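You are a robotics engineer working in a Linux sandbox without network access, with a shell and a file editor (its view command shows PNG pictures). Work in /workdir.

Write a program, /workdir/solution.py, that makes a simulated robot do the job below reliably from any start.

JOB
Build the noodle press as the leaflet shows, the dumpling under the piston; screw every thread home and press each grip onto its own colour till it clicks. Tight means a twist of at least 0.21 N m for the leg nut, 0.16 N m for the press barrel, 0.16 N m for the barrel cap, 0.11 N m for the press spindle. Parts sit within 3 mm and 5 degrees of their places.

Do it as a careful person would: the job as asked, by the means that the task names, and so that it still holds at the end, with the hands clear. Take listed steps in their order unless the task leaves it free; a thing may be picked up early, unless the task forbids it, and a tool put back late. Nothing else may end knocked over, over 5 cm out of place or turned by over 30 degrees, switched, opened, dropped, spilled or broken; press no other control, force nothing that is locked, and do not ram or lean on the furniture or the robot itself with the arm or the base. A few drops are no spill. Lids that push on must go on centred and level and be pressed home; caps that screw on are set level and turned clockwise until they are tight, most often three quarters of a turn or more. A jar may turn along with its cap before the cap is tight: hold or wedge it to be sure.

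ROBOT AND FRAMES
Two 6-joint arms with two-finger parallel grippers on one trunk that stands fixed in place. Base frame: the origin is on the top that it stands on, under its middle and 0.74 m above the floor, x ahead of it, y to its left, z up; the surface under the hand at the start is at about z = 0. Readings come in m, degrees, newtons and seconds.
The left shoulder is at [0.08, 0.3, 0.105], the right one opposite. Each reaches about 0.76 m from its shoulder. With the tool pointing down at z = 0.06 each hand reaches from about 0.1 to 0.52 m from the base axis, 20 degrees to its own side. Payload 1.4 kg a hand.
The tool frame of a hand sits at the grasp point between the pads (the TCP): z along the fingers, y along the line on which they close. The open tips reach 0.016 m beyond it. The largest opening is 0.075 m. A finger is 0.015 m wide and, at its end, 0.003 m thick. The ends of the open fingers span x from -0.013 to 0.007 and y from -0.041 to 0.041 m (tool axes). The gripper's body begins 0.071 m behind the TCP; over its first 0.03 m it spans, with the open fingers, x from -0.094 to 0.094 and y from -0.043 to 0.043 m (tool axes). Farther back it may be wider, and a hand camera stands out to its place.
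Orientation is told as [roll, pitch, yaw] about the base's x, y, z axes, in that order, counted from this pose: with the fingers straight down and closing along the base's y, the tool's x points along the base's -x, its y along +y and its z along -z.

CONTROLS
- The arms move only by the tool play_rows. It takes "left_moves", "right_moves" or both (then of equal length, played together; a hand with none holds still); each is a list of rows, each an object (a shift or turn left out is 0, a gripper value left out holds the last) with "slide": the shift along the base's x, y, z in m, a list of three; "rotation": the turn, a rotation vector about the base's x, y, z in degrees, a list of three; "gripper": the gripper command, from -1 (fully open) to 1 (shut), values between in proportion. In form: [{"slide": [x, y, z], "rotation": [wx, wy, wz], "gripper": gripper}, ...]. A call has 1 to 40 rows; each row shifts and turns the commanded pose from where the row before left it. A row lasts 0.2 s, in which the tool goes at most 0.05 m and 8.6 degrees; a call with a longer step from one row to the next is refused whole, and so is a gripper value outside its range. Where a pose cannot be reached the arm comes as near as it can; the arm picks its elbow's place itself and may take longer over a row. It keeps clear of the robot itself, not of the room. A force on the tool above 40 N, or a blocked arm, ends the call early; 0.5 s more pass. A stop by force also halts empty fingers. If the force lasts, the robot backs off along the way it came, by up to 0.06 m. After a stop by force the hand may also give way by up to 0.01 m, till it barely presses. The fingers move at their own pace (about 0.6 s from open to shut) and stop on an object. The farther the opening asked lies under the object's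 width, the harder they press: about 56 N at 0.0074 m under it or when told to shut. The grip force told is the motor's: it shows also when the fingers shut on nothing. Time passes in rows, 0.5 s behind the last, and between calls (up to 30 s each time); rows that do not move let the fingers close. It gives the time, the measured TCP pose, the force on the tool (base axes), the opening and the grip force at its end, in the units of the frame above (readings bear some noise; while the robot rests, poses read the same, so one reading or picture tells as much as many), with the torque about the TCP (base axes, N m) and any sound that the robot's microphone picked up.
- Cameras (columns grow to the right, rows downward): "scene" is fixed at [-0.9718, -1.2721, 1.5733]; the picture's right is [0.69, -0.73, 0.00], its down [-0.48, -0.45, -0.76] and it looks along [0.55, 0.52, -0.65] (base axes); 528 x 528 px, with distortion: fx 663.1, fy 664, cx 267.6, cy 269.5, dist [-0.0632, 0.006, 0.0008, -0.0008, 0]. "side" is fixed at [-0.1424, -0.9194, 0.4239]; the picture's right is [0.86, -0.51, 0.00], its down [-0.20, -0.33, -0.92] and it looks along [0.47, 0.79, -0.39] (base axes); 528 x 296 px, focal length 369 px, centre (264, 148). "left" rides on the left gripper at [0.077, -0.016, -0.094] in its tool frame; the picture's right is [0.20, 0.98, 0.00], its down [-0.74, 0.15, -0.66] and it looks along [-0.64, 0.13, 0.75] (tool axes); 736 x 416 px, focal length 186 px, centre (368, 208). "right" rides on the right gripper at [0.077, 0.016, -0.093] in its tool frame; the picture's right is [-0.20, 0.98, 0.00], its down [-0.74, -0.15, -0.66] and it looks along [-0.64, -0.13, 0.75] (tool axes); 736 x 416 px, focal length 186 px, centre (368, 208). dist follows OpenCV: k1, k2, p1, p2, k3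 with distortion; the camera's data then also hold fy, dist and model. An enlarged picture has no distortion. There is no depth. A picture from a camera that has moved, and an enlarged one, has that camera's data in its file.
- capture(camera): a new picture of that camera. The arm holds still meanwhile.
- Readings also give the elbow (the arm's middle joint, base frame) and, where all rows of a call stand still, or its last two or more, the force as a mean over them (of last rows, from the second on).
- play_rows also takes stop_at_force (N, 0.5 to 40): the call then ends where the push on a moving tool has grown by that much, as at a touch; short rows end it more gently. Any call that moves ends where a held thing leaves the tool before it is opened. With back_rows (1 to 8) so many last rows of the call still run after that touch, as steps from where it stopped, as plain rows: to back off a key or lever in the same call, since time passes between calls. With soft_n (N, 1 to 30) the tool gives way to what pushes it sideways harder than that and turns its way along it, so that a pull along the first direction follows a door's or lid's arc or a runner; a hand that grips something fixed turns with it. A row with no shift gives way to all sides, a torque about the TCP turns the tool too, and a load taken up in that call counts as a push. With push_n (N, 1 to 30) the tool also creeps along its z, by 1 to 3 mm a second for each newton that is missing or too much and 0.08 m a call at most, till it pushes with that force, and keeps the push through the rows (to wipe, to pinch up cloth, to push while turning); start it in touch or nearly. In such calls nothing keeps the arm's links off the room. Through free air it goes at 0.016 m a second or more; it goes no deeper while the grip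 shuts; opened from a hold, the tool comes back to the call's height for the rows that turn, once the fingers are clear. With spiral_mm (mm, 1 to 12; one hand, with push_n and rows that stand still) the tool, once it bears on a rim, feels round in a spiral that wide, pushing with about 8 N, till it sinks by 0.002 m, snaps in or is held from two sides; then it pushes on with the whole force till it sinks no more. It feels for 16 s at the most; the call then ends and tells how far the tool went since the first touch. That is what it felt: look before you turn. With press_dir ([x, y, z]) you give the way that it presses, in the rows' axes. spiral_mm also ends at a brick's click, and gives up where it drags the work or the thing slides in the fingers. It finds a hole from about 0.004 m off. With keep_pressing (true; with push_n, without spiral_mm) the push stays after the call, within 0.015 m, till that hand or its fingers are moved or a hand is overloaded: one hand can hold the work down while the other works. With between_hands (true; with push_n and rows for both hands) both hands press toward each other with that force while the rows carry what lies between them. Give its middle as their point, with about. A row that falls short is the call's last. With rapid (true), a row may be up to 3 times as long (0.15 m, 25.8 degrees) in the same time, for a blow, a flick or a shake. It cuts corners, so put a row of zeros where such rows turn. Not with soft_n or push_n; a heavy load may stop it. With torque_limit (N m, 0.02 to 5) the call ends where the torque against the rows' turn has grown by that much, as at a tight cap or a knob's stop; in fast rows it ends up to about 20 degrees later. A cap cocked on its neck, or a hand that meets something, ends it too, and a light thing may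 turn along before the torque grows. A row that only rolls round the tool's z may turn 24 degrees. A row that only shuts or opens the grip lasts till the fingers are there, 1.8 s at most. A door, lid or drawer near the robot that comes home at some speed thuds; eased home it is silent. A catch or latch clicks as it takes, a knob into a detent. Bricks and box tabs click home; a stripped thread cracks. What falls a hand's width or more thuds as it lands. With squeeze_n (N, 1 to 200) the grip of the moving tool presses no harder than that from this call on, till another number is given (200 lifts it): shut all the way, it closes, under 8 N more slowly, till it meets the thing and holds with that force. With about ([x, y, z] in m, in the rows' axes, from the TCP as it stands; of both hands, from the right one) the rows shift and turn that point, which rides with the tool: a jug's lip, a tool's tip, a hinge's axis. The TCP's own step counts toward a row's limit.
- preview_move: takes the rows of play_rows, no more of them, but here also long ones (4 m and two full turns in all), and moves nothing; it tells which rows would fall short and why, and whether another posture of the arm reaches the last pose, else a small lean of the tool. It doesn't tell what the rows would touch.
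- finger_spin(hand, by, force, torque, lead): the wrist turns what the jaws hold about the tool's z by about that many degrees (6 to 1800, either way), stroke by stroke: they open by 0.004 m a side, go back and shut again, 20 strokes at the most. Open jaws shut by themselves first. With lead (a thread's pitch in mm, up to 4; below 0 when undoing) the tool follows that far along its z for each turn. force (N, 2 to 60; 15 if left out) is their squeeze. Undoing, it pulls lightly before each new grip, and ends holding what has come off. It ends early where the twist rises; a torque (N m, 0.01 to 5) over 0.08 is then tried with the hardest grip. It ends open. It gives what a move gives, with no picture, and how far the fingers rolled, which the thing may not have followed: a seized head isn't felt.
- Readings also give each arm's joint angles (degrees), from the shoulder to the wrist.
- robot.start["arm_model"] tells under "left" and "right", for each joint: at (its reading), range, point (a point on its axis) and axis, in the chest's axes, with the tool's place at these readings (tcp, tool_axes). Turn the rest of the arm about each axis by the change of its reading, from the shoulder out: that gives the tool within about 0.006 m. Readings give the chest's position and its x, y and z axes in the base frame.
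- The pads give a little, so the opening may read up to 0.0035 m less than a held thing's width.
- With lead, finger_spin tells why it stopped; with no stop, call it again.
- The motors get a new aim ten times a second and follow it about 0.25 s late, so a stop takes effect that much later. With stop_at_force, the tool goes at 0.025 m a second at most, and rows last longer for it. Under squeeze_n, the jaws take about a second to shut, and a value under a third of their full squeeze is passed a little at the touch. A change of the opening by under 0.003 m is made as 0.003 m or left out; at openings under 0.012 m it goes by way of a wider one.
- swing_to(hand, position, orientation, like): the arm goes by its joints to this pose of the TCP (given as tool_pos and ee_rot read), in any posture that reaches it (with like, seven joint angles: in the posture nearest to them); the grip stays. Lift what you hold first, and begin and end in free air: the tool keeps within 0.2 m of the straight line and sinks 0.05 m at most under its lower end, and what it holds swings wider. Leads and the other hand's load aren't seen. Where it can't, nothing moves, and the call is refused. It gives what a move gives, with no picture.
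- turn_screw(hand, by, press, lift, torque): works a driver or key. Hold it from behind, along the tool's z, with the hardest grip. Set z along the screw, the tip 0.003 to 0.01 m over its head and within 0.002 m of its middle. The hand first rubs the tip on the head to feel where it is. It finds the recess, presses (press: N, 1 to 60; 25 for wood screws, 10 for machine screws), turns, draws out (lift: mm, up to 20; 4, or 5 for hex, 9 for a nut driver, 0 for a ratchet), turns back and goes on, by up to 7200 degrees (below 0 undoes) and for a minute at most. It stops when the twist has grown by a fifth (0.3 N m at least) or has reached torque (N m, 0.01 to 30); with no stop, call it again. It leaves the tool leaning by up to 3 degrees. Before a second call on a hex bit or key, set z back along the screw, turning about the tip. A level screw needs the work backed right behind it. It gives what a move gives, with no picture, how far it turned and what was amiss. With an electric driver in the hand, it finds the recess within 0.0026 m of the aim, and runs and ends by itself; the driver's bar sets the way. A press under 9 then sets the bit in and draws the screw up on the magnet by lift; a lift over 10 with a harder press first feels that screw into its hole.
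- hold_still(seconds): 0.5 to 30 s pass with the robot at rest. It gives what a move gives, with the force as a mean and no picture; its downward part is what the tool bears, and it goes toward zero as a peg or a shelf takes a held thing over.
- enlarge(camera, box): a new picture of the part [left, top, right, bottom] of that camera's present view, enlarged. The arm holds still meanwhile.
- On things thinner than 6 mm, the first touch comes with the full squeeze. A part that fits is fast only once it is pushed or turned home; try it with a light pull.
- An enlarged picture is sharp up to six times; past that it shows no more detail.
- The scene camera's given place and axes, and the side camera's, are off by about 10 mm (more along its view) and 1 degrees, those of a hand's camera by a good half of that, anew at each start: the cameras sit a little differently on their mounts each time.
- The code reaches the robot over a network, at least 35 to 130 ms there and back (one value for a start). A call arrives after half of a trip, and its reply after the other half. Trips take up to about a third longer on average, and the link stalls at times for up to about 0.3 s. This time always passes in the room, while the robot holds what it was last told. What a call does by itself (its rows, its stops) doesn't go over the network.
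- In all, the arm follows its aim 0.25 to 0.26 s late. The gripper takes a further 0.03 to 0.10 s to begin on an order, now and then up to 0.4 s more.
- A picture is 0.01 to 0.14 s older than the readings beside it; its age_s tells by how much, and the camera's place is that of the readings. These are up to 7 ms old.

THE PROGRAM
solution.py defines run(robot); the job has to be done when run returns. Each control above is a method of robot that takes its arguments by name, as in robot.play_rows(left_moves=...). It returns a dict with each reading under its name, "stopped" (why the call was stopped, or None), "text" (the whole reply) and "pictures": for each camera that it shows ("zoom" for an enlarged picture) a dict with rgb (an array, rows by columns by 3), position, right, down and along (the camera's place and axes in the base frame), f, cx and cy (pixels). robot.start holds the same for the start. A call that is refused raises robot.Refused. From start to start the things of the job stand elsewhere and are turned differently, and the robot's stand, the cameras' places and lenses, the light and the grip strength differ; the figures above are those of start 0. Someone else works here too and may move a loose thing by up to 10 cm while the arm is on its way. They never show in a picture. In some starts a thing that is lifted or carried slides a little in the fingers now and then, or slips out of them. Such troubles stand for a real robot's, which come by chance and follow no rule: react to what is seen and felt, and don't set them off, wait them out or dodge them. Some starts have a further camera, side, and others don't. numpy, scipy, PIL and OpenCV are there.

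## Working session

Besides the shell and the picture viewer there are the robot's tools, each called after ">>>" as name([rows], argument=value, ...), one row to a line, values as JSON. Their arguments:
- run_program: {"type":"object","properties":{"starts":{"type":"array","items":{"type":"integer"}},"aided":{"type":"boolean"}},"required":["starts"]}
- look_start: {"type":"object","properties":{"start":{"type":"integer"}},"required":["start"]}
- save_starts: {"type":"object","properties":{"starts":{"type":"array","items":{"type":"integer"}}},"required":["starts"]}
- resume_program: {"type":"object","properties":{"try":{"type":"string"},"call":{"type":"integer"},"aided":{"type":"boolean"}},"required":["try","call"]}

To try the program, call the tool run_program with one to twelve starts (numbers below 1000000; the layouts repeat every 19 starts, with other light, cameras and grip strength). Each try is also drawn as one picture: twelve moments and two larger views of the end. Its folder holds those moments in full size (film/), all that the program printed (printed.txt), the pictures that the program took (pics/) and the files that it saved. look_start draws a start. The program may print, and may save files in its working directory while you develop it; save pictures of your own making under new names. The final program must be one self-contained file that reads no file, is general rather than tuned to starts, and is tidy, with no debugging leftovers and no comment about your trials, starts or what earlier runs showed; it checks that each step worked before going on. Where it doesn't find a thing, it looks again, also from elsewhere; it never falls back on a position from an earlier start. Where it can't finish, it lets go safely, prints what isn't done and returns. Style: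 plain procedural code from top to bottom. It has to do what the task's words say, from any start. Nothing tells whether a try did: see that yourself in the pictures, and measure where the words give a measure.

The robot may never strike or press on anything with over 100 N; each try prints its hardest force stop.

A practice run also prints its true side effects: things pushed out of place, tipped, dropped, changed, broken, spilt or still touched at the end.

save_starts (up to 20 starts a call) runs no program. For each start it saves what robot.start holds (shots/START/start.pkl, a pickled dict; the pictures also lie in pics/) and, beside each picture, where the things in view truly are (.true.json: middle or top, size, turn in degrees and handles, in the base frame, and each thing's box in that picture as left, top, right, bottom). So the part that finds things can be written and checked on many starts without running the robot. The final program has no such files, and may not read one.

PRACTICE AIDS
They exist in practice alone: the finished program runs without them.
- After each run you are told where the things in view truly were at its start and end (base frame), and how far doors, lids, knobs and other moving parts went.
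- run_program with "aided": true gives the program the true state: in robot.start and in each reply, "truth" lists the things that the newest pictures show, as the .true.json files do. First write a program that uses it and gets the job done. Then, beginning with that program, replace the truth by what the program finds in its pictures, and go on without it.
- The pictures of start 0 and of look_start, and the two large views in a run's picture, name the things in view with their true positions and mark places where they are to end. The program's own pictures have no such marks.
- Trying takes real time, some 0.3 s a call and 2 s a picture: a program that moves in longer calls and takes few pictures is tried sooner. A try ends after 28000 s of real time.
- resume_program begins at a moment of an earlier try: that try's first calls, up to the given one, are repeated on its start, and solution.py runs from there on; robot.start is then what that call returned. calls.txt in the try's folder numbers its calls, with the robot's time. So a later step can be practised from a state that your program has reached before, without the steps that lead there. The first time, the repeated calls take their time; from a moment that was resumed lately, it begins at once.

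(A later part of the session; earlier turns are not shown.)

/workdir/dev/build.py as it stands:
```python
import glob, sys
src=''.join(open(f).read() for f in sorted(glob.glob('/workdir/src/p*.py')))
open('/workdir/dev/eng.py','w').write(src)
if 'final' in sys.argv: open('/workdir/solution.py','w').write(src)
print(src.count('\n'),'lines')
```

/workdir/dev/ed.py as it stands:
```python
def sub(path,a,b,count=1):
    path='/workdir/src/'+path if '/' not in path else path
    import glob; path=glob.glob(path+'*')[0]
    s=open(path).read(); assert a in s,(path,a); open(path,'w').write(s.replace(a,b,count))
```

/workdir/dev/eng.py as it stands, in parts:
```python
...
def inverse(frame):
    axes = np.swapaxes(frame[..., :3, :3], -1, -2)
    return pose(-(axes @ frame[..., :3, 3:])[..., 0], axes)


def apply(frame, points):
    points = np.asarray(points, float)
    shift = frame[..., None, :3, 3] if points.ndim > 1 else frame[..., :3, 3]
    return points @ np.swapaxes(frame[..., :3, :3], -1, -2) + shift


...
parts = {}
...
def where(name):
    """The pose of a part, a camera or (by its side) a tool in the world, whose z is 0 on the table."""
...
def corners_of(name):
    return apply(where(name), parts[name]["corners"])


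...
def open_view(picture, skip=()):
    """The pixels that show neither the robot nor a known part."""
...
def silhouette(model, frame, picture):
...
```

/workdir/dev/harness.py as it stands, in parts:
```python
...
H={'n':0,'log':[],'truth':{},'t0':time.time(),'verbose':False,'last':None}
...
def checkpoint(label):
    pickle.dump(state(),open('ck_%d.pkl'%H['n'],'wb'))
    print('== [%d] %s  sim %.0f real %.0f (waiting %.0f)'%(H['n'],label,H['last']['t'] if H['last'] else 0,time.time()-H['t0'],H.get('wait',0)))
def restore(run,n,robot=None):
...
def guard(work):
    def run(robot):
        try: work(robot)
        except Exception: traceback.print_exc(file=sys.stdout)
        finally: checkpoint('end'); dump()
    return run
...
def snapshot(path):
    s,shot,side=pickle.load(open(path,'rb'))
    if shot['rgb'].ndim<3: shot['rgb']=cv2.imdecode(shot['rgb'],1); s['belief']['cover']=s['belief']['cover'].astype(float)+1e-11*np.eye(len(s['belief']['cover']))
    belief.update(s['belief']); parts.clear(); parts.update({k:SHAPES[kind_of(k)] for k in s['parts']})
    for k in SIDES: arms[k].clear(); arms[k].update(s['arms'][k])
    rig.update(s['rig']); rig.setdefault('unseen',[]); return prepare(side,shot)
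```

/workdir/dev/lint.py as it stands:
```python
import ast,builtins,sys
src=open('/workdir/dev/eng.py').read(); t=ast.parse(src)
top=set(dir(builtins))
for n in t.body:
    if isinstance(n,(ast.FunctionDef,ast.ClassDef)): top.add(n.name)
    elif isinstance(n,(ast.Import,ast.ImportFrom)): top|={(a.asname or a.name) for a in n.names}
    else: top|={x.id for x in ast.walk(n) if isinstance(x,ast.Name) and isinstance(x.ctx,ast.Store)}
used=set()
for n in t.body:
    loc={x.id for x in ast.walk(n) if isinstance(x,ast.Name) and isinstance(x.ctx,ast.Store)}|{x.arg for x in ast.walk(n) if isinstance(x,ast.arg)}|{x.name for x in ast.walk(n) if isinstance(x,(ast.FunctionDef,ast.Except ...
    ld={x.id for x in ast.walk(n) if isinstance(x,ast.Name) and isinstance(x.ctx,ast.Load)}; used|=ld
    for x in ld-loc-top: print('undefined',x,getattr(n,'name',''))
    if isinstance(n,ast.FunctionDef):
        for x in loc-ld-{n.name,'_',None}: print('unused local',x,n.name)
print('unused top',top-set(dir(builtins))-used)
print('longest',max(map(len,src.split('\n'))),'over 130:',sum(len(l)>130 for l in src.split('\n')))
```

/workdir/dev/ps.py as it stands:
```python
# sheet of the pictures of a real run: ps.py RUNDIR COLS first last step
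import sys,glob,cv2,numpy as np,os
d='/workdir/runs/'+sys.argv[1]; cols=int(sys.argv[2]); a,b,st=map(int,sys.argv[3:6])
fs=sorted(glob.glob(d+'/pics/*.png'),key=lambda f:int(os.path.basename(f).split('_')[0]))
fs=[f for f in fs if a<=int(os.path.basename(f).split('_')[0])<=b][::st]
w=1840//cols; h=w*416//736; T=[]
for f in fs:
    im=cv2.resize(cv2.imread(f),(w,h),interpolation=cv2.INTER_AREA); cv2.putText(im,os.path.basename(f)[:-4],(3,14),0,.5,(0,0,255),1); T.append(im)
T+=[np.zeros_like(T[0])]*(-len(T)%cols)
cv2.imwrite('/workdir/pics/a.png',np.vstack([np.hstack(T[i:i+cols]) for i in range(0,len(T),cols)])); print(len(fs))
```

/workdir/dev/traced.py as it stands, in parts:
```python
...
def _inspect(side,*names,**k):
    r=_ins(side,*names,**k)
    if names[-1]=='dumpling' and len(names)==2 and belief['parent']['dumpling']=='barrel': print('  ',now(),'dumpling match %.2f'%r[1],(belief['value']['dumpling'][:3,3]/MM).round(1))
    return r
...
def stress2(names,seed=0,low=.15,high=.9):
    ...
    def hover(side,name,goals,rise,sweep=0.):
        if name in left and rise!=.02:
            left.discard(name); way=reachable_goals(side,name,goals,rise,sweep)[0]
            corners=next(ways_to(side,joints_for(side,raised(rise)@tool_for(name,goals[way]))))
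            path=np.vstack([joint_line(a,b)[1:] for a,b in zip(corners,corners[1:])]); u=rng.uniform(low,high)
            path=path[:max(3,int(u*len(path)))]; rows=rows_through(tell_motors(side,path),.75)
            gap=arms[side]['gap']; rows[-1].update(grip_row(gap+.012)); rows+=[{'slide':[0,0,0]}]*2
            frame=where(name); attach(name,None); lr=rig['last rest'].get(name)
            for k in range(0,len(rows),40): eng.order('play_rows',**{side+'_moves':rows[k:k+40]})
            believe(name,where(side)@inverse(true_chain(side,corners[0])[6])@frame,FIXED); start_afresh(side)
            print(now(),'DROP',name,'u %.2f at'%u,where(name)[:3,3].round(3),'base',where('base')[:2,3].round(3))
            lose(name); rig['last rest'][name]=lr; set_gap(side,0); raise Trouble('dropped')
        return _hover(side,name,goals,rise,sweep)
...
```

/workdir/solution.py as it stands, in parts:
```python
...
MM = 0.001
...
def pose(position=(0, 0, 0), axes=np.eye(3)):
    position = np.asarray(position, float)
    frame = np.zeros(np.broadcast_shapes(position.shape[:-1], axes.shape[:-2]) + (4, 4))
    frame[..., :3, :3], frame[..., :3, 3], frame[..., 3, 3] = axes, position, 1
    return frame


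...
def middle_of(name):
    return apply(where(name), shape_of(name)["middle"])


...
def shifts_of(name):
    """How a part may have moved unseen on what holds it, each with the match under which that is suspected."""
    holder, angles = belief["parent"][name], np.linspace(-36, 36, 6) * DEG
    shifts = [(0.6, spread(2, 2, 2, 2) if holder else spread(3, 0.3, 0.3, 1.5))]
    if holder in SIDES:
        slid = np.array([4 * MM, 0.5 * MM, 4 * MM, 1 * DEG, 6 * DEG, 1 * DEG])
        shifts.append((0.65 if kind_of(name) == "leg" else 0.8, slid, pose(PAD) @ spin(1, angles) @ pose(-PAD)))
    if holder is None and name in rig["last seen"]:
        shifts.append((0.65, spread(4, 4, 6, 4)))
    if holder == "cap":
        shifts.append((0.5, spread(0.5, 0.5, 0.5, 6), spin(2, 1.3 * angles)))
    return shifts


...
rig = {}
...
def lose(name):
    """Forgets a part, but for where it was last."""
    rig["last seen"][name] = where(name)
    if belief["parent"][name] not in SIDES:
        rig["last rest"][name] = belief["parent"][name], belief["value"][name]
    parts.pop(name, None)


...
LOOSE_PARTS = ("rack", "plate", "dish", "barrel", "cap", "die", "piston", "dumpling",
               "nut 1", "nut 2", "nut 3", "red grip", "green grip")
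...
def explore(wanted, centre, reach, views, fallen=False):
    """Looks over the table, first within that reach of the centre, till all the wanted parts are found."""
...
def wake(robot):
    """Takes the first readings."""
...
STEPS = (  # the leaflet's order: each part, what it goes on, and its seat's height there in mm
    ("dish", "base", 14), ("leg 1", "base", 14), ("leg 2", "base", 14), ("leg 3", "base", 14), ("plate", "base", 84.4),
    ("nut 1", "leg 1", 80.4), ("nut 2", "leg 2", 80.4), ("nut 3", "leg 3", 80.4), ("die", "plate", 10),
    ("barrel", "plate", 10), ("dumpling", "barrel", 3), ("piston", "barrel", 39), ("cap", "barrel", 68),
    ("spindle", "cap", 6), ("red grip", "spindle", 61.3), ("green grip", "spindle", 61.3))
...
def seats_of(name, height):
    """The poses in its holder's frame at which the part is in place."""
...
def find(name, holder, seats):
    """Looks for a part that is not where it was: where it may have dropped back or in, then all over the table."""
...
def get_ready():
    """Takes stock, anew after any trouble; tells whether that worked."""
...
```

View /workdir/pics/a.png

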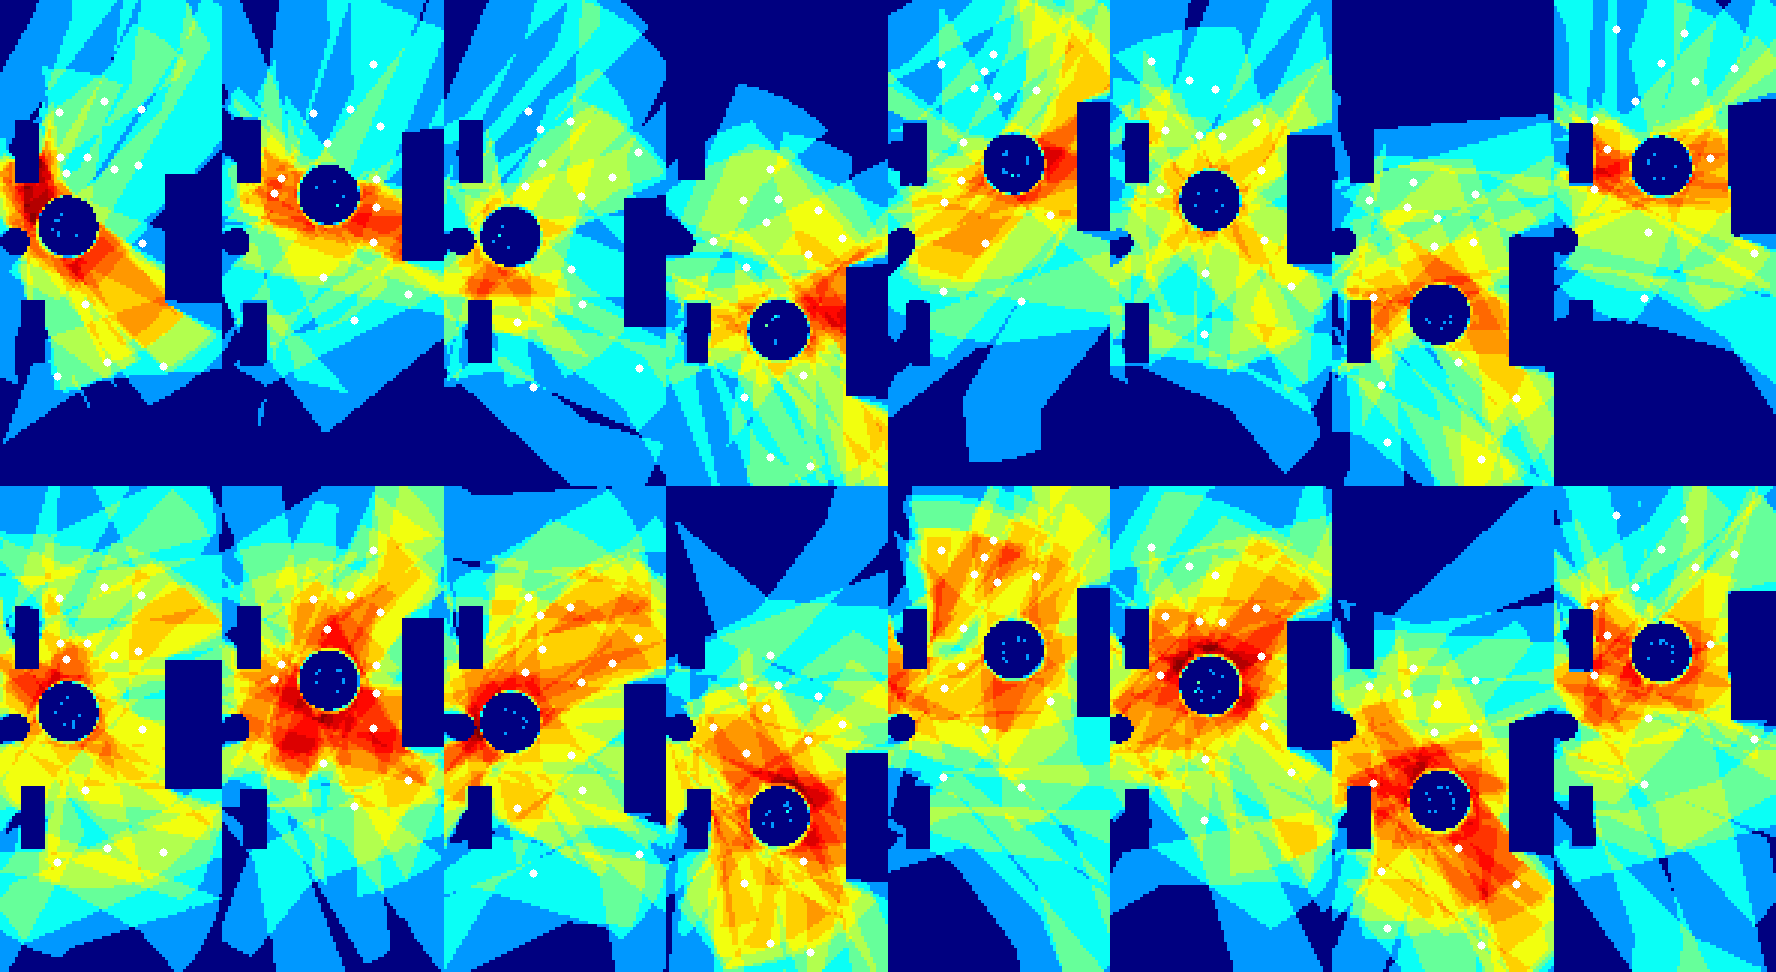

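```bash
cd /workdir && export PYTHONPATH=dev:$PYTHONPATH OMP_NUM_THREADS=1; cat > /tmp/d.py <<'E'
from harness import *
import glob
R=[]
for d in sorted(glob.glob('runs/10[356]_*')+glob.glob('runs/111_*')):
    fs=sorted(glob.glob(d+'/s0*.pkl')); v=[]
    for f in fs[:24:2]+fs[24:90:12]:
        try: pic=snapshot(f)
        except Exception as e: continue
        if 'dish' not in parts: continue
        if apply(inverse(where(pic['side']+' camera')),corners_of('dish'))[:,2].min()<.03: continue
        m=(silhouette(parts['dish'],where('dish'),pic)>0)
        o=m&open_view(pic,['dish','base'])
        if o.sum()<400 or o.sum()<.7*m.sum(): continue
        k=pic['masks']; v.append((~(k['warm']|k['green']|k['dark']))[m].mean())
    print(d,len(v),np.sort(v)[:4].round(2))
E
timeout 100 python /tmp/d.py &
python - <<'E'
import cv2,glob,numpy as np,os
T=[]
for s in range(230,239):
    d=f'/workdir/runs/114_start{s}/'
    fs=sorted(glob.glob(d+'pics/*.png'),key=lambda f:int(os.path.basename(f).split('_')[0]))
    film=cv2.imread(d+'film.png')
    a=[cv2.resize(cv2.imread(f),(306,173),interpolation=cv2.INTER_AREA) for f in fs[-8:-2]]
    r=np.hstack(a); cv2.putText(r,str(s),(3,16),0,.6,(0,0,255),2); T.append(r)
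cv2.imwrite('/workdir/pics/a.png',np.vstack(T))
E
wait
```

```text
runs/103_start1 0 []
runs/103_start10 0 []
runs/103_start13 0 []
runs/103_start15 0 []
runs/103_start16 0 []
runs/103_start18 0 []
runs/105_start114 5 [0.77 0.78 0.81 0.83]
runs/105_start117 8 [0.6  0.67 0.7  0.72]
runs/105_start118 5 [0.35 0.7  0.82 0.85]
runs/105_start119 9 [0.42 0.7  0.75 0.78]
runs/105_start120 6 [0.74 0.77 0.8  0.87]
runs/105_start121 9 [0.68 0.77 0.83 0.84]
runs/105_start124 7 [0.23 0.8  0.83 0.83]
runs/105_start131 4 [0.68 0.7  0.83 0.97]
runs/106_start134 7 [0.85 0.88 0.92 0.94]
runs/106_start135 5 [0.71 0.79 0.8  0.82]
runs/106_start141 5 [0.17 0.73 0.74 0.74]
runs/106_start142 5 [0.81 0.85 0.88 0.93]
runs/106_start144 4 [0.35 0.64 0.82 0.89]
runs/106_start145 6 [0.76 0.79 0.82 0.85]
runs/106_start146 7 [0.39 0.76 0.8  0.83]
runs/106_start147 6 [0.74 0.76 0.79 0.79]
runs/111_start203 1 [0.95]
runs/111_start211 1 [1.]
runs/111_start212 2 [0.97 0.98]
runs/111_start213 3 [0.66 1.   1.  ]
```

View /workdir/pics/a.png

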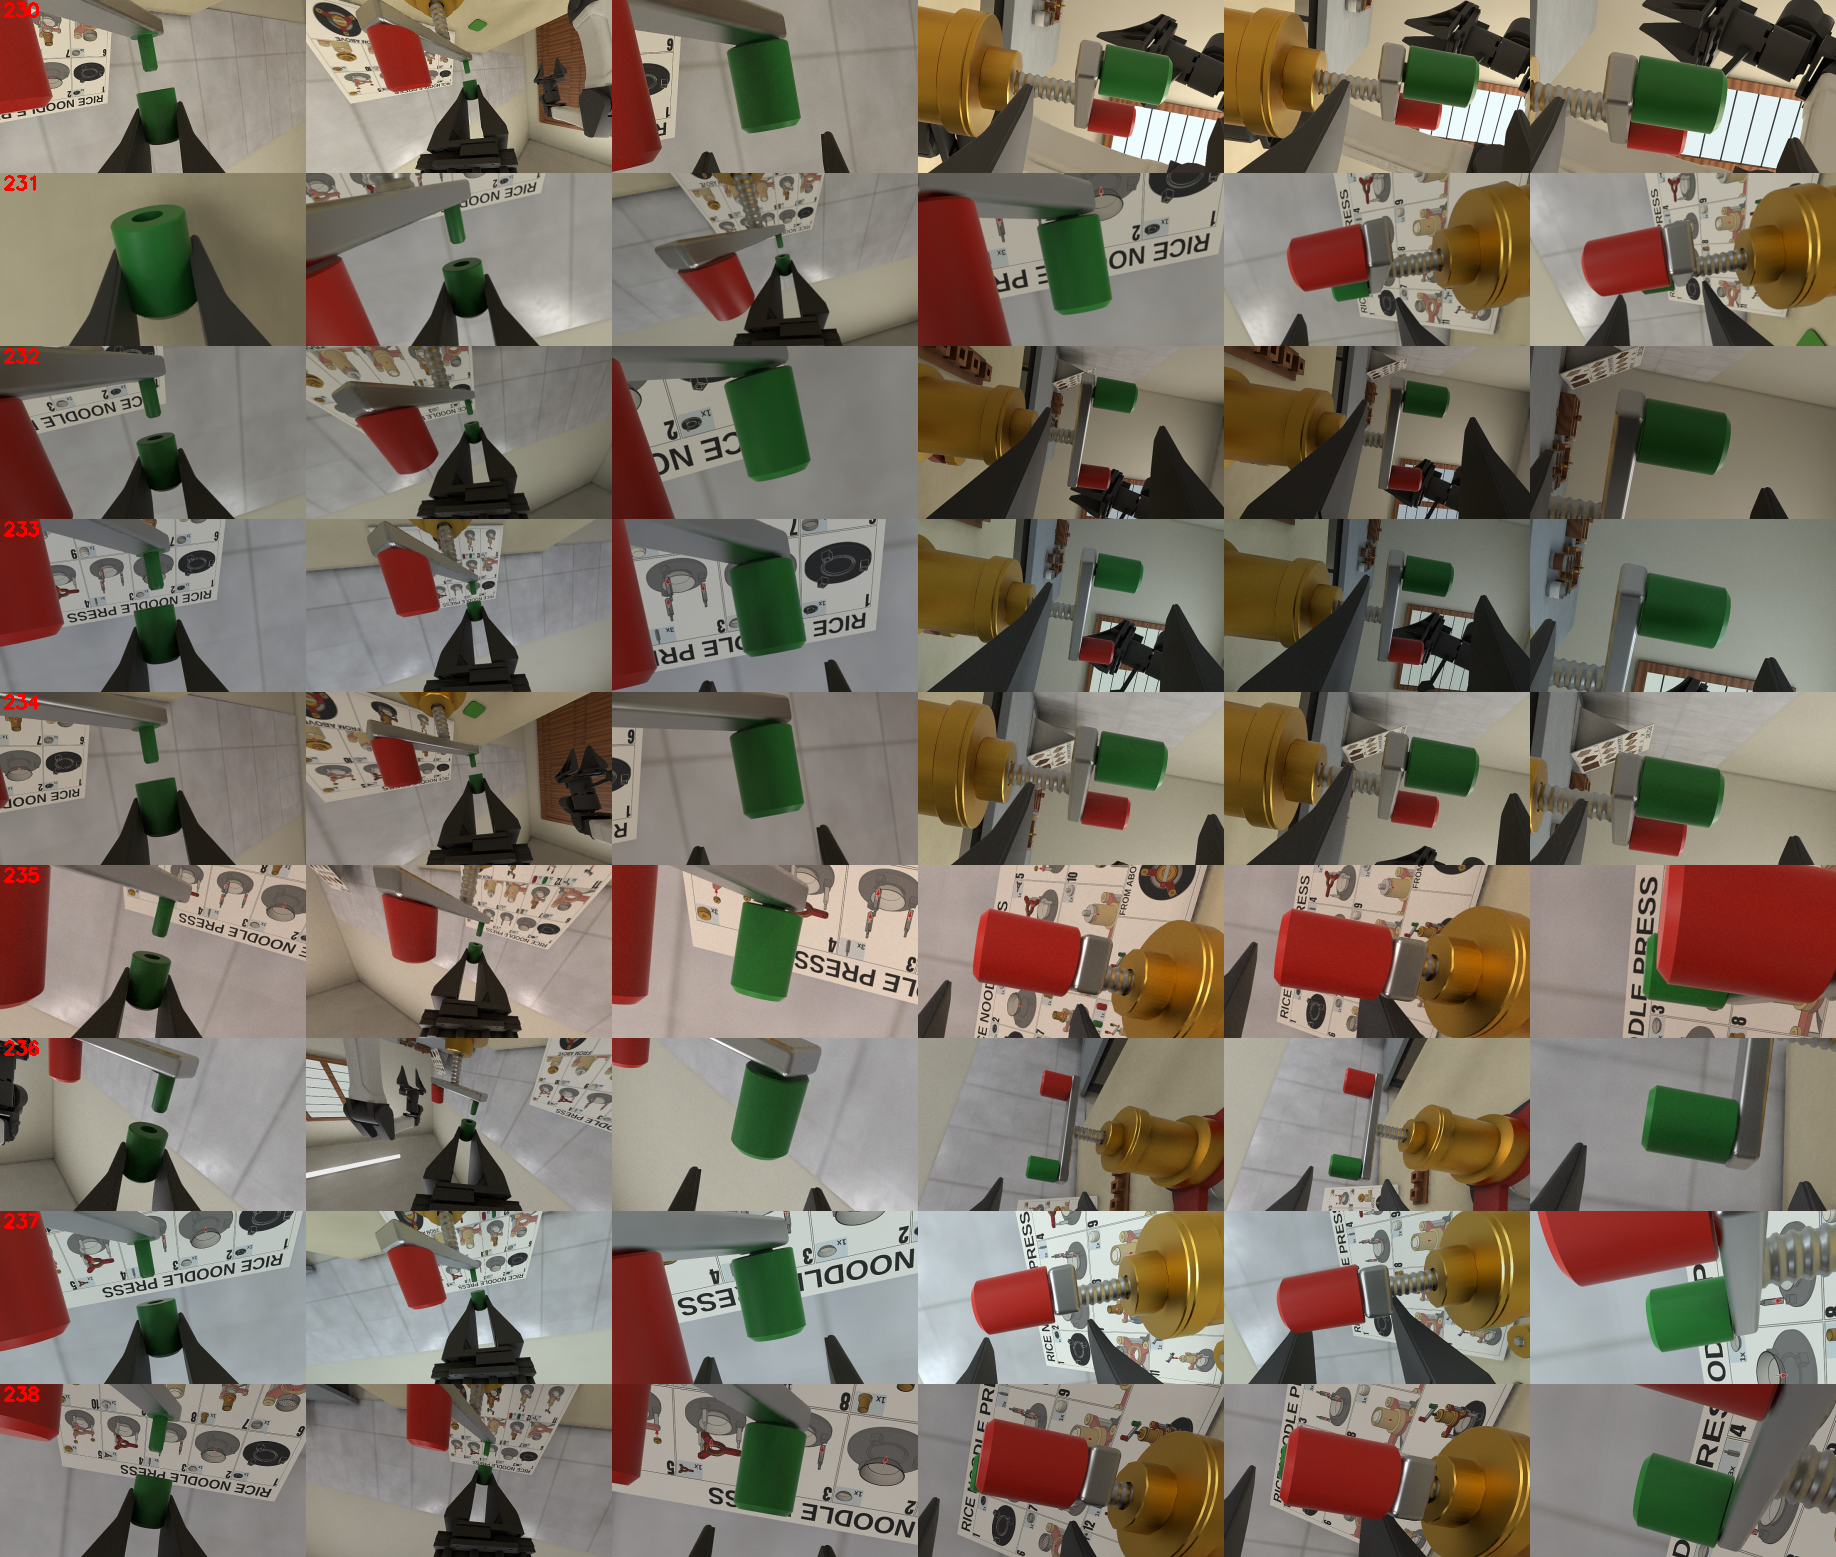

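```bash
cd /workdir && export PYTHONPATH=dev:$PYTHONPATH; python - <<'E'
from ed import sub
sub('p6','''    pale = masks["white"] & ~masks["dark"] if name == "dumpling" else ~(masks["warm"] | masks["green"])
''','''    pale = masks["white"] if name == "dumpling" else ~(masks["warm"] | masks["green"])
    if name in ("dumpling", "dish"):
        pale = pale & ~masks["dark"]
''')
sub('p6','explore(LOOSE_PARTS, middle_of("base") + [0.05, 0, 0], 0.45, 30)','explore(LOOSE_PARTS, middle_of("base"), WHOLE_TABLE, 30)')
sub('p6','''BOTH_WAYS = ''','''WHOLE_TABLE = 0.5  # about so far from the base the parts may lie
BOTH_WAYS = ''')
sub('pa','''    last = rig["last seen"].get(name, where("base"))[:3, 3]
''','''    if name not in rig["last seen"] and explore([name], middle_of("base"), WHOLE_TABLE, 15, fallen=rig["unrest"] > 0):
        return
    last = rig["last seen"].get(name, where("base"))[:3, 3]
''')
E
python dev/build.py
cat > dev/exp_find.py <<'E'
import sys; sys.path.insert(0,'/workdir/dev')
from traced import *
def work(robot):
    H['last']=robot.start; H['truth']=robot.start.get('truth',[])
    eng.wake(robot); print(eng.get_ready())
    rng=np.random.default_rng(1)
    for name,holder,h in [s for s in STEPS if s[0] in ('nut 1','dumpling','piston','dish')]:
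        m=middle_of(name); lose(name); rig['last rest'].pop(name); a=rng.uniform(0,6.3)
        rig['last seen'][name]=pose([.09*np.cos(a),.09*np.sin(a),0])@rig['last seen'][name]
        if name=='dish': del rig['last seen'][name]
        n=H['n']; t=time.time()
        for k in range(3):
            rig['unrest']=.4*k; rig['floor']=.1
            try: eng.find(name,'base',seats_of(name,h)); break
            except Trouble as e: print(name,e)
        print(name,'calls',H['n']-n,'real %.0f'%(time.time()-t),'err',((middle_of(name)-m)/MM).round(1) if name in parts else None)
run=guard(work)
E
cp dev/exp_find.py solution.py
```

```text
2933 lines
```

>>> run_program(starts=[239,237,206,142], aided=true)

```text
start 239: the program ran to its end; ended at 178 s after 132 calls; force stops 0; side effects: none; picture: runs/115_start239/film.png
truly, at the start (base frame, m): press base middle [0.365, -0.27, 0.018], turned 178.0 degrees; noodle dish middle [0.146, 0.163, 0.014], turned -179.0 degrees; press leg middle [0.474, -0.433, 0.054], turned -110.0 degrees; press leg middle [0.457, -0.48, 0.054], turned -110.0 degrees; press leg middle [0.44, -0.528, 0.054], turned -110.0 degrees; press top plate middle [0.316, -0.014, 0.009], turned -88.0 degrees; noodle die middle [0.146, -0.131, 0.008], turned -150.0 degrees; rice dumpling middle [0.499, -0.094, 0.018], turned 168.0 degrees; press piston middle [0.207, -0.332, 0.015], turned 112.0 degrees; leg nut middle [0.201, -0.203, 0.007], turned 9.0 degrees; leg nut middle [0.272, -0.568, 0.007], turned -146.0 degrees; leg nut middle [0.238, -0.51, 0.007], turned -97.0 degrees; press barrel middle [0.407, 0.195, 0.039], turned 148.0 degrees; barrel cap middle [0.316, -0.484, 0.014], turned -44.0 degrees; press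 spindle middle [0.42, -0.584, 0.046], turned -20.0 degrees; red spindle grip middle [0.127, -0.588, 0.011], turned -117.0 degrees
truly, at the end (base frame, m): press base middle [0.365, -0.27, 0.018], turned 178.0 degrees; noodle dish middle [0.146, 0.163, 0.014], turned -179.0 degrees; press leg middle [0.474, -0.433, 0.054], turned -110.0 degrees; press leg middle [0.457, -0.48, 0.054], turned -110.0 degrees; press leg middle [0.44, -0.528, 0.054], turned -110.0 degrees; press top plate middle [0.316, -0.014, 0.009], turned -88.0 degrees; noodle die middle [0.146, -0.131, 0.008], turned -150.0 degrees; rice dumpling middle [0.499, -0.094, 0.018], turned 168.0 degrees; press piston middle [0.207, -0.332, 0.015], turned 112.0 degrees; leg nut middle [0.201, -0.203, 0.007], turned 9.0 degrees; leg nut middle [0.272, -0.568, 0.007], turned -146.0 degrees; leg nut middle [0.238, -0.51, 0.007], turned -97.0 degrees; press barrel middle [0.407, 0.195, 0.039], turned 148.0 degrees; barrel cap middle [0.316, -0.484, 0.014], turned -44.0 degrees; press spindle middle [0.42, -0.584, 0.046], turned -20.0 degrees; red spindle grip middle [0.127, -0.588, 0.011], turned -117.0 degrees
  gauge [ 9.23 -6.32  1.46] median 1.2 missing: []
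== [93] stock  sim 123 real 92 (waiting 68)
True
[93 t123] find dish
[110 t149] found dish [ 0.151  0.162 -0.   ] lean 0 [([0.146, 0.163], -179.0, 0, 0.0)]
dish calls 17 real 21 err [-0.  0. -0.]
[110 t149] find nut 1
   [117 t159] way round nut 1 0.81
   [117 t159] way round nut 1 0.44
[117 t159] found nut 1 [ 0.26  -0.513 -0.   ] lean 0 [([0.238, -0.51], -97.0, 0, 0.0)]
nut 1 calls 7 real 8 err [ 0.1 -0.8 -0.1]
[117 t159] find dumpling
[124 t169] found dumpling [ 0.51  -0.088  0.001] lean 0 [([0.499, -0.094], 168.0, 0, 0.0)]
dumpling calls 7 real 8 err [-1.7 -0.3  0.7]
[124 t169] find piston
   [132 t178] way round piston 0.94
   [132 t178] way round piston 0.64
[132 t178] found piston [ 0.223 -0.335 -0.001] lean 0 [([0.207, -0.332], 112.0, 0, 0.0)]
piston calls 8 real 10 err [-0.6  0.1 -0.9]
== [132] end  sim 178 real 139 (waiting 100)

start 237: the program ran to its end; ended at 159 s after 121 calls; force stops 0; side effects: none; picture: runs/115_start237/film.png
truly, at the start (base frame, m): press base middle [0.369, -0.254, 0.018], turned 98.0 degrees; noodle dish middle [0.158, 0.192, 0.014], turned 90.0 degrees; press leg middle [0.339, -0.416, 0.054], turned -72.0 degrees; press leg middle [0.354, -0.464, 0.054], turned -72.0 degrees; press leg middle [0.37, -0.511, 0.054], turned -72.0 degrees; press top plate middle [0.291, -0.018, 0.009], turned -67.0 degrees; noodle die middle [0.088, -0.537, 0.008], turned 22.0 degrees; rice dumpling middle [0.526, 0.063, 0.018], turned -63.0 degrees; press piston middle [0.178, -0.584, 0.015], turned -113.0 degrees; leg nut middle [0.421, -0.65, 0.007], turned -172.0 degrees; leg nut middle [0.133, -0.237, 0.007], turned -26.0 degrees; leg nut middle [0.214, -0.453, 0.007], turned -164.0 degrees; press barrel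 middle [0.412, 0.262, 0.039], turned 95.0 degrees; barrel cap middle [0.141, -0.387, 0.014], turned -96.0 degrees; press spindle middle [0.388, -0.568, 0.046], turned 18.0 degrees; red spindle grip middle [0.15, -0.676, 0.011], turned -155.0 degrees
truly, at the end (base frame, m): press base middle [0.369, -0.254, 0.018], turned 98.0 degrees; noodle dish middle [0.158, 0.192, 0.014], turned 90.0 degrees; press leg middle [0.339, -0.416, 0.054], turned -72.0 degrees; press leg middle [0.354, -0.464, 0.054], turned -72.0 degrees; press leg middle [0.37, -0.511, 0.054], turned -72.0 degrees; press top plate middle [0.291, -0.018, 0.009], turned -67.0 degrees; noodle die middle [0.088, -0.537, 0.008], turned 22.0 degrees; rice dumpling middle [0.526, 0.063, 0.018], turned -63.0 degrees; press piston middle [0.178, -0.584, 0.015], turned -113.0 degrees; leg nut middle [0.421, -0.65, 0.007], turned -172.0 degrees; leg nut middle [0.133, -0.237, 0.007], turned -26.0 degrees; leg nut middle [0.214, -0.453, 0.007], turned -164.0 degrees; press barrel middle [0.412, 0.262, 0.039], turned 95.0 degrees; barrel cap middle [0.141, -0.387, 0.014], turned -96.0 degrees; press spindle middle [0.388, -0.568, 0.046], turned 18.0 degrees; red spindle grip middle [0.15, -0.676, 0.011], turned -155.0 degrees
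  gauge [ 1.36 -3.95  0.6 ] median 0.8 missing: []
== [94] stock  sim 123 real 95 (waiting 71)
True
[94 t123] find dish
[98 t126] found dish [0.159 0.189 0.   ] lean 0 [([0.158, 0.192], 90.0, 0, 0.0)]
dish calls 4 real 4 err [ 1.5 -1.7  0. ]
[98 t126] find nut 1
   [106 t137] way round nut 1 0.83
   [106 t137] way round nut 1 0.40
[106 t137] found nut 1 [ 0.221 -0.457 -0.004] lean 0 [([0.214, -0.453], -164.0, 0, 0.0)]
nut 1 calls 8 real 8 err [ 0.9 -1.4 -3.5]
[106 t137] find dumpling
[114 t149] found dumpling [0.527 0.065 0.002] lean 0 [([0.526, 0.063], -63.0, 0, 0.0)]
dumpling calls 8 real 9 err [ 0.1 -0.1  0.9]
[114 t149] find piston
   [121 t158] way round piston 0.90
   [121 t158] way round piston 0.69
[121 t158] found piston [ 0.186 -0.588 -0.001] lean 0 [([0.178, -0.584], -113.0, 0, 0.0)]
piston calls 7 real 8 err [ 0.  -1.4 -1.5]
== [121] end  sim 158 real 125 (waiting 92)

start 206: the program ran to its end; ended at 181 s after 145 calls; force stops 0; side effects: none; picture: runs/115_start206/film.png
truly, at the start (base frame, m): press base middle [0.338, -0.25, 0.018], turned -87.0 degrees; noodle dish middle [0.279, 0.199, 0.014], turned 140.0 degrees; press leg middle [0.459, -0.447, 0.054], turned -86.0 degrees; press leg middle [0.463, -0.497, 0.054], turned -86.0 degrees; press leg middle [0.467, -0.547, 0.054], turned -86.0 degrees; press top plate middle [0.328, -0.036, 0.009], turned -80.0 degrees; noodle die middle [0.261, -0.461, 0.008], turned 72.0 degrees; rice dumpling middle [0.119, -0.173, 0.018], turned 42.0 degrees; press piston middle [0.126, -0.402, 0.015], turned -60.0 degrees; leg nut middle [0.506, -0.267, 0.007], turned -43.0 degrees; leg nut middle [0.167, -0.303, 0.007], turned -76.0 degrees; leg nut middle [0.35, -0.584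, 0.007], turned -104.0 degrees; press barrel middle [0.648, 0.05, 0.039], turned 48.0 degrees; barrel cap middle [0.429, -0.684, 0.014], turned 5.0 degrees; press spindle middle [0.471, -0.607, 0.046], turned 4.0 degrees; red spindle grip middle [0.202, -0.699, 0.011], turned -52.0 degrees
truly, at the end (base frame, m): press base middle [0.338, -0.25, 0.018], turned -87.0 degrees; noodle dish middle [0.279, 0.199, 0.014], turned 140.0 degrees; press leg middle [0.459, -0.447, 0.054], turned -86.0 degrees; press leg middle [0.463, -0.497, 0.054], turned -86.0 degrees; press leg middle [0.467, -0.547, 0.054], turned -86.0 degrees; press top plate middle [0.328, -0.036, 0.009], turned -80.0 degrees; noodle die middle [0.261, -0.461, 0.008], turned 72.0 degrees; rice dumpling middle [0.119, -0.173, 0.018], turned 42.0 degrees; press piston middle [0.126, -0.402, 0.015], turned -60.0 degrees; leg nut middle [0.506, -0.267, 0.007], turned -43.0 degrees; leg nut middle [0.167, -0.303, 0.007], turned -76.0 degrees; leg nut middle [0.35, -0.584, 0.007], turned -104.0 degrees; press barrel middle [0.648, 0.05, 0.039], turned 48.0 degrees; barrel cap middle [0.429, -0.684, 0.014], turned 5.0 degrees; press spindle middle [0.471, -0.607, 0.046], turned 4.0 degrees; red spindle grip middle [0.202, -0.699, 0.011], turned -52.0 degrees
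  gauge [-10.97 -15.45  -1.06] median 1.9 missing: []
== [112] stock  sim 140 real 108 (waiting 81)
True
[112 t140] find dish
[121 t155] found dish [ 0.27   0.181 -0.   ] lean 0 [([0.279, 0.199], 140.0, 0, 0.0)]
dish calls 9 real 11 err [-1.1  0.2  0. ]
[121 t155] find nut 1
   [129 t165] way round nut 1 0.80
   [129 t165] way round nut 1 0.36
[129 t165] found nut 1 [ 0.492 -0.292 -0.   ] lean 1 [([0.506, -0.267], -43.0, 0, 0.0)]
nut 1 calls 8 real 9 err [ 0.6  0.3 -0.3]
[129 t165] find dumpling
[137 t174] found dumpling [ 0.103 -0.188  0.003] lean 0 [([0.119, -0.173], 42.0, 0, 0.0)]
dumpling calls 8 real 8 err [0.1 1.4 3. ]
[137 t174] find piston
   [145 t181] way round piston 0.88
   [145 t181] way round piston 0.58
[145 t181] found piston [ 0.106 -0.42   0.   ] lean 0 [([0.126, -0.402], -60.0, 0, 0.0)]
piston calls 8 real 7 err [ 0.4 -0.1  0.4]
== [145] end  sim 181 real 143 (waiting 105)

start 142: the program ran to its end; ended at 179 s after 130 calls; force stops 0; side effects: none; picture: runs/115_start142/film.png
truly, at the start (base frame, m): press base middle [0.369, -0.254, 0.018], turned 98.0 degrees; noodle dish middle [0.158, 0.192, 0.014], turned 90.0 degrees; press leg middle [0.339, -0.416, 0.054], turned -72.0 degrees; press leg middle [0.354, -0.464, 0.054], turned -72.0 degrees; press leg middle [0.37, -0.511, 0.054], turned -72.0 degrees; press top plate middle [0.291, -0.018, 0.009], turned -67.0 degrees; noodle die middle [0.088, -0.537, 0.008], turned 22.0 degrees; rice dumpling middle [0.526, 0.063, 0.018], turned -63.0 degrees; press piston middle [0.178, -0.584, 0.015], turned -113.0 degrees; leg nut middle [0.421, -0.65, 0.007], turned -172.0 degrees; leg nut middle [0.133, -0.237, 0.007], turned -26.0 degrees; leg nut middle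 [0.214, -0.453, 0.007], turned -164.0 degrees; press barrel middle [0.412, 0.262, 0.039], turned 95.0 degrees; barrel cap middle [0.141, -0.387, 0.014], turned -96.0 degrees; press spindle middle [0.388, -0.568, 0.046], turned 18.0 degrees; red spindle grip middle [0.15, -0.676, 0.011], turned -155.0 degrees
truly, at the end (base frame, m): press base middle [0.369, -0.254, 0.018], turned 98.0 degrees; noodle dish middle [0.158, 0.192, 0.014], turned 90.0 degrees; press leg middle [0.339, -0.416, 0.054], turned -72.0 degrees; press leg middle [0.354, -0.464, 0.054], turned -72.0 degrees; press leg middle [0.37, -0.511, 0.054], turned -72.0 degrees; press top plate middle [0.291, -0.018, 0.009], turned -67.0 degrees; noodle die middle [0.088, -0.537, 0.008], turned 22.0 degrees; rice dumpling middle [0.526, 0.063, 0.018], turned -63.0 degrees; press piston middle [0.178, -0.584, 0.015], turned -113.0 degrees; leg nut middle [0.421, -0.65, 0.007], turned -172.0 degrees; leg nut middle [0.133, -0.237, 0.007], turned -26.0 degrees; leg nut middle [0.214, -0.453, 0.007], turned -164.0 degrees; press barrel middle [0.412, 0.262, 0.039], turned 95.0 degrees; barrel cap middle [0.141, -0.387, 0.014], turned -96.0 degrees; press spindle middle [0.388, -0.568, 0.046], turned 18.0 degrees; red spindle grip middle [0.15, -0.676, 0.011], turned -155.0 degrees
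  gauge [3.03 0.07 0.81] OFF leg 1 [-0. -4. -1.]; OFF leg 3 [-0. -5. -0.]; OFF spindle [ 1. -5.  0.]; median 1.4 missing: []
== [92] stock  sim 120 real 99 (waiting 71)
True
[92 t120] find dish
[106 t144] found dish [ 0.158  0.2   -0.   ] lean 0 [([0.158, 0.192], 90.0, 0, 0.0)]
dish calls 14 real 19 err [0.3 4.  0. ]
[106 t144] find nut 1
   [116 t158] way round nut 1 0.75
   [116 t158] way round nut 1 0.37
[116 t158] found nut 1 [ 0.224 -0.45  -0.002] lean 1 [([0.214, -0.453], -164.0, 0, 0.0)]
nut 1 calls 10 real 12 err [ 0.6  1.  -1.9]
[116 t158] find dumpling
[123 t169] found dumpling [0.529 0.071 0.   ] lean 0 [([0.526, 0.063], -63.0, 0, 0.0)]
dumpling calls 7 real 8 err [-1.2 -0.9  0.6]
[123 t169] find piston
   [130 t179] way round piston 0.87
   [130 t179] way round piston 0.62
[130 t179] found piston [ 0.188 -0.582 -0.   ] lean 0 [([0.178, -0.584], -113.0, 0, 0.0)]
piston calls 7 real 8 err [-0.   0.  -0.1]
== [130] end  sim 179 real 146 (waiting 104)
```

```bash
cd /workdir && python dev/build.py final; python dev/lint.py; cp solution.py dev/sol_116.py; ls runs/114_start236/pics/*.png | awk -F/ '{print $NF}' | sort -n | tail -130 | tr '\n' ' '; python dev/ps.py 114_start236 7 1250 1560 1
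```

```text
2933 lines
unused top {'run'}
longest 130 over 130: 0
1162_zoom.png 1163_zoom.png 1165_zoom.png 1166_zoom.png 1168_zoom.png 1177_left.png 1178_zoom.png 1179_zoom.png 1183_zoom.png 1194_zoom.png 1195_zoom.png 1202_zoom.png 1203_zoom.png 1208_zoom.png 1209_zoom.png 1211_zoom.png 1213_zoom.png 1214_zoom.png 1215_zoom.png 1217_zoom.png 1218_zoom.png 1220_zoom.png 1222_zoom.png 1224_right.png 1225_zoom.png 1229_zoom.png 1230_zoom.png 1254_left.png 1255_zoom.png 1256_zoom.png 1262_zoom.png 1265_zoom.png 1268_zoom.png 1273_zoom.png 1278_zoom.png 1280_zoom.png 1282_zoom.png 1283_zoom.png 1289_zoom.png 1290_zoom.png 1296_zoom.png 1299_zoom.png 1301_left.png 1302_zoom.png 1304_zoom.png 1305_zoom.png 1308_left.png 1309_zoom.png 1310_zoom.png 1312_zoom.png 1318_zoom.png 1320_zoom.png 1325_zoom.png 1330_zoom.png 1335_zoom.png 1342_zoom.png 1344_zoom.png 1345_zoom.png 1350_zoom.png 1355_zoom.png 1360_zoom.png 1364_zoom.png 1382_right.png 1383_zoom.png 1386_zoom.png 1392_zoom.png 1394_zoom.png 1398_zoom.png 1405_zoom.png 1411_zoom.png 1412_zoom.png 1416_zoom.png 1425_zoom.png 1428_zoom.png 1431_zoom.png 1443_zoom.png 1446_zoom.png 1455_zoom.png 1458_zoom.png 1461_zoom.png 1471_zoom.png 1474_zoom.png 1477_zoom.png 1492_zoom.png 1495_zoom.png 1504_zoom.png 1507_zoom.png 1510_zoom.png 1520_zoom.png 1523_zoom.png 1532_zoom.png 1535_zoom.png 1545_zoom.png 1553_zoom.png 1556_zoom.png 1567_zoom.png 1582_right.png 1583_zoom.png 1584_zoom.png 1589_zoom.png 1594_zoom.png 1596_zoom.png 1600_zoom.png 1606_zoom.png 1610_right.png 1611_zoom.png 1612_zoom.png 1616_zoom.png 1620_zoom.png 1622_zoom.png 1626_zoom.png 1627_zoom.png 1638_zoom.png 1644_zoom.png 1647_zoom.png 1657_zoom.png 1667_left.png 1668_zoom.png 1669_zoom.png 1673_zoom.png 1676_zoom.png 1678_zoom.png 1683_zoom.png 1684_zoom.png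 1693_zoom.png 1699_zoom.png 1703_zoom.png 1713_zoom.png 1714_zoom.png 1715_zoom.png 68
```

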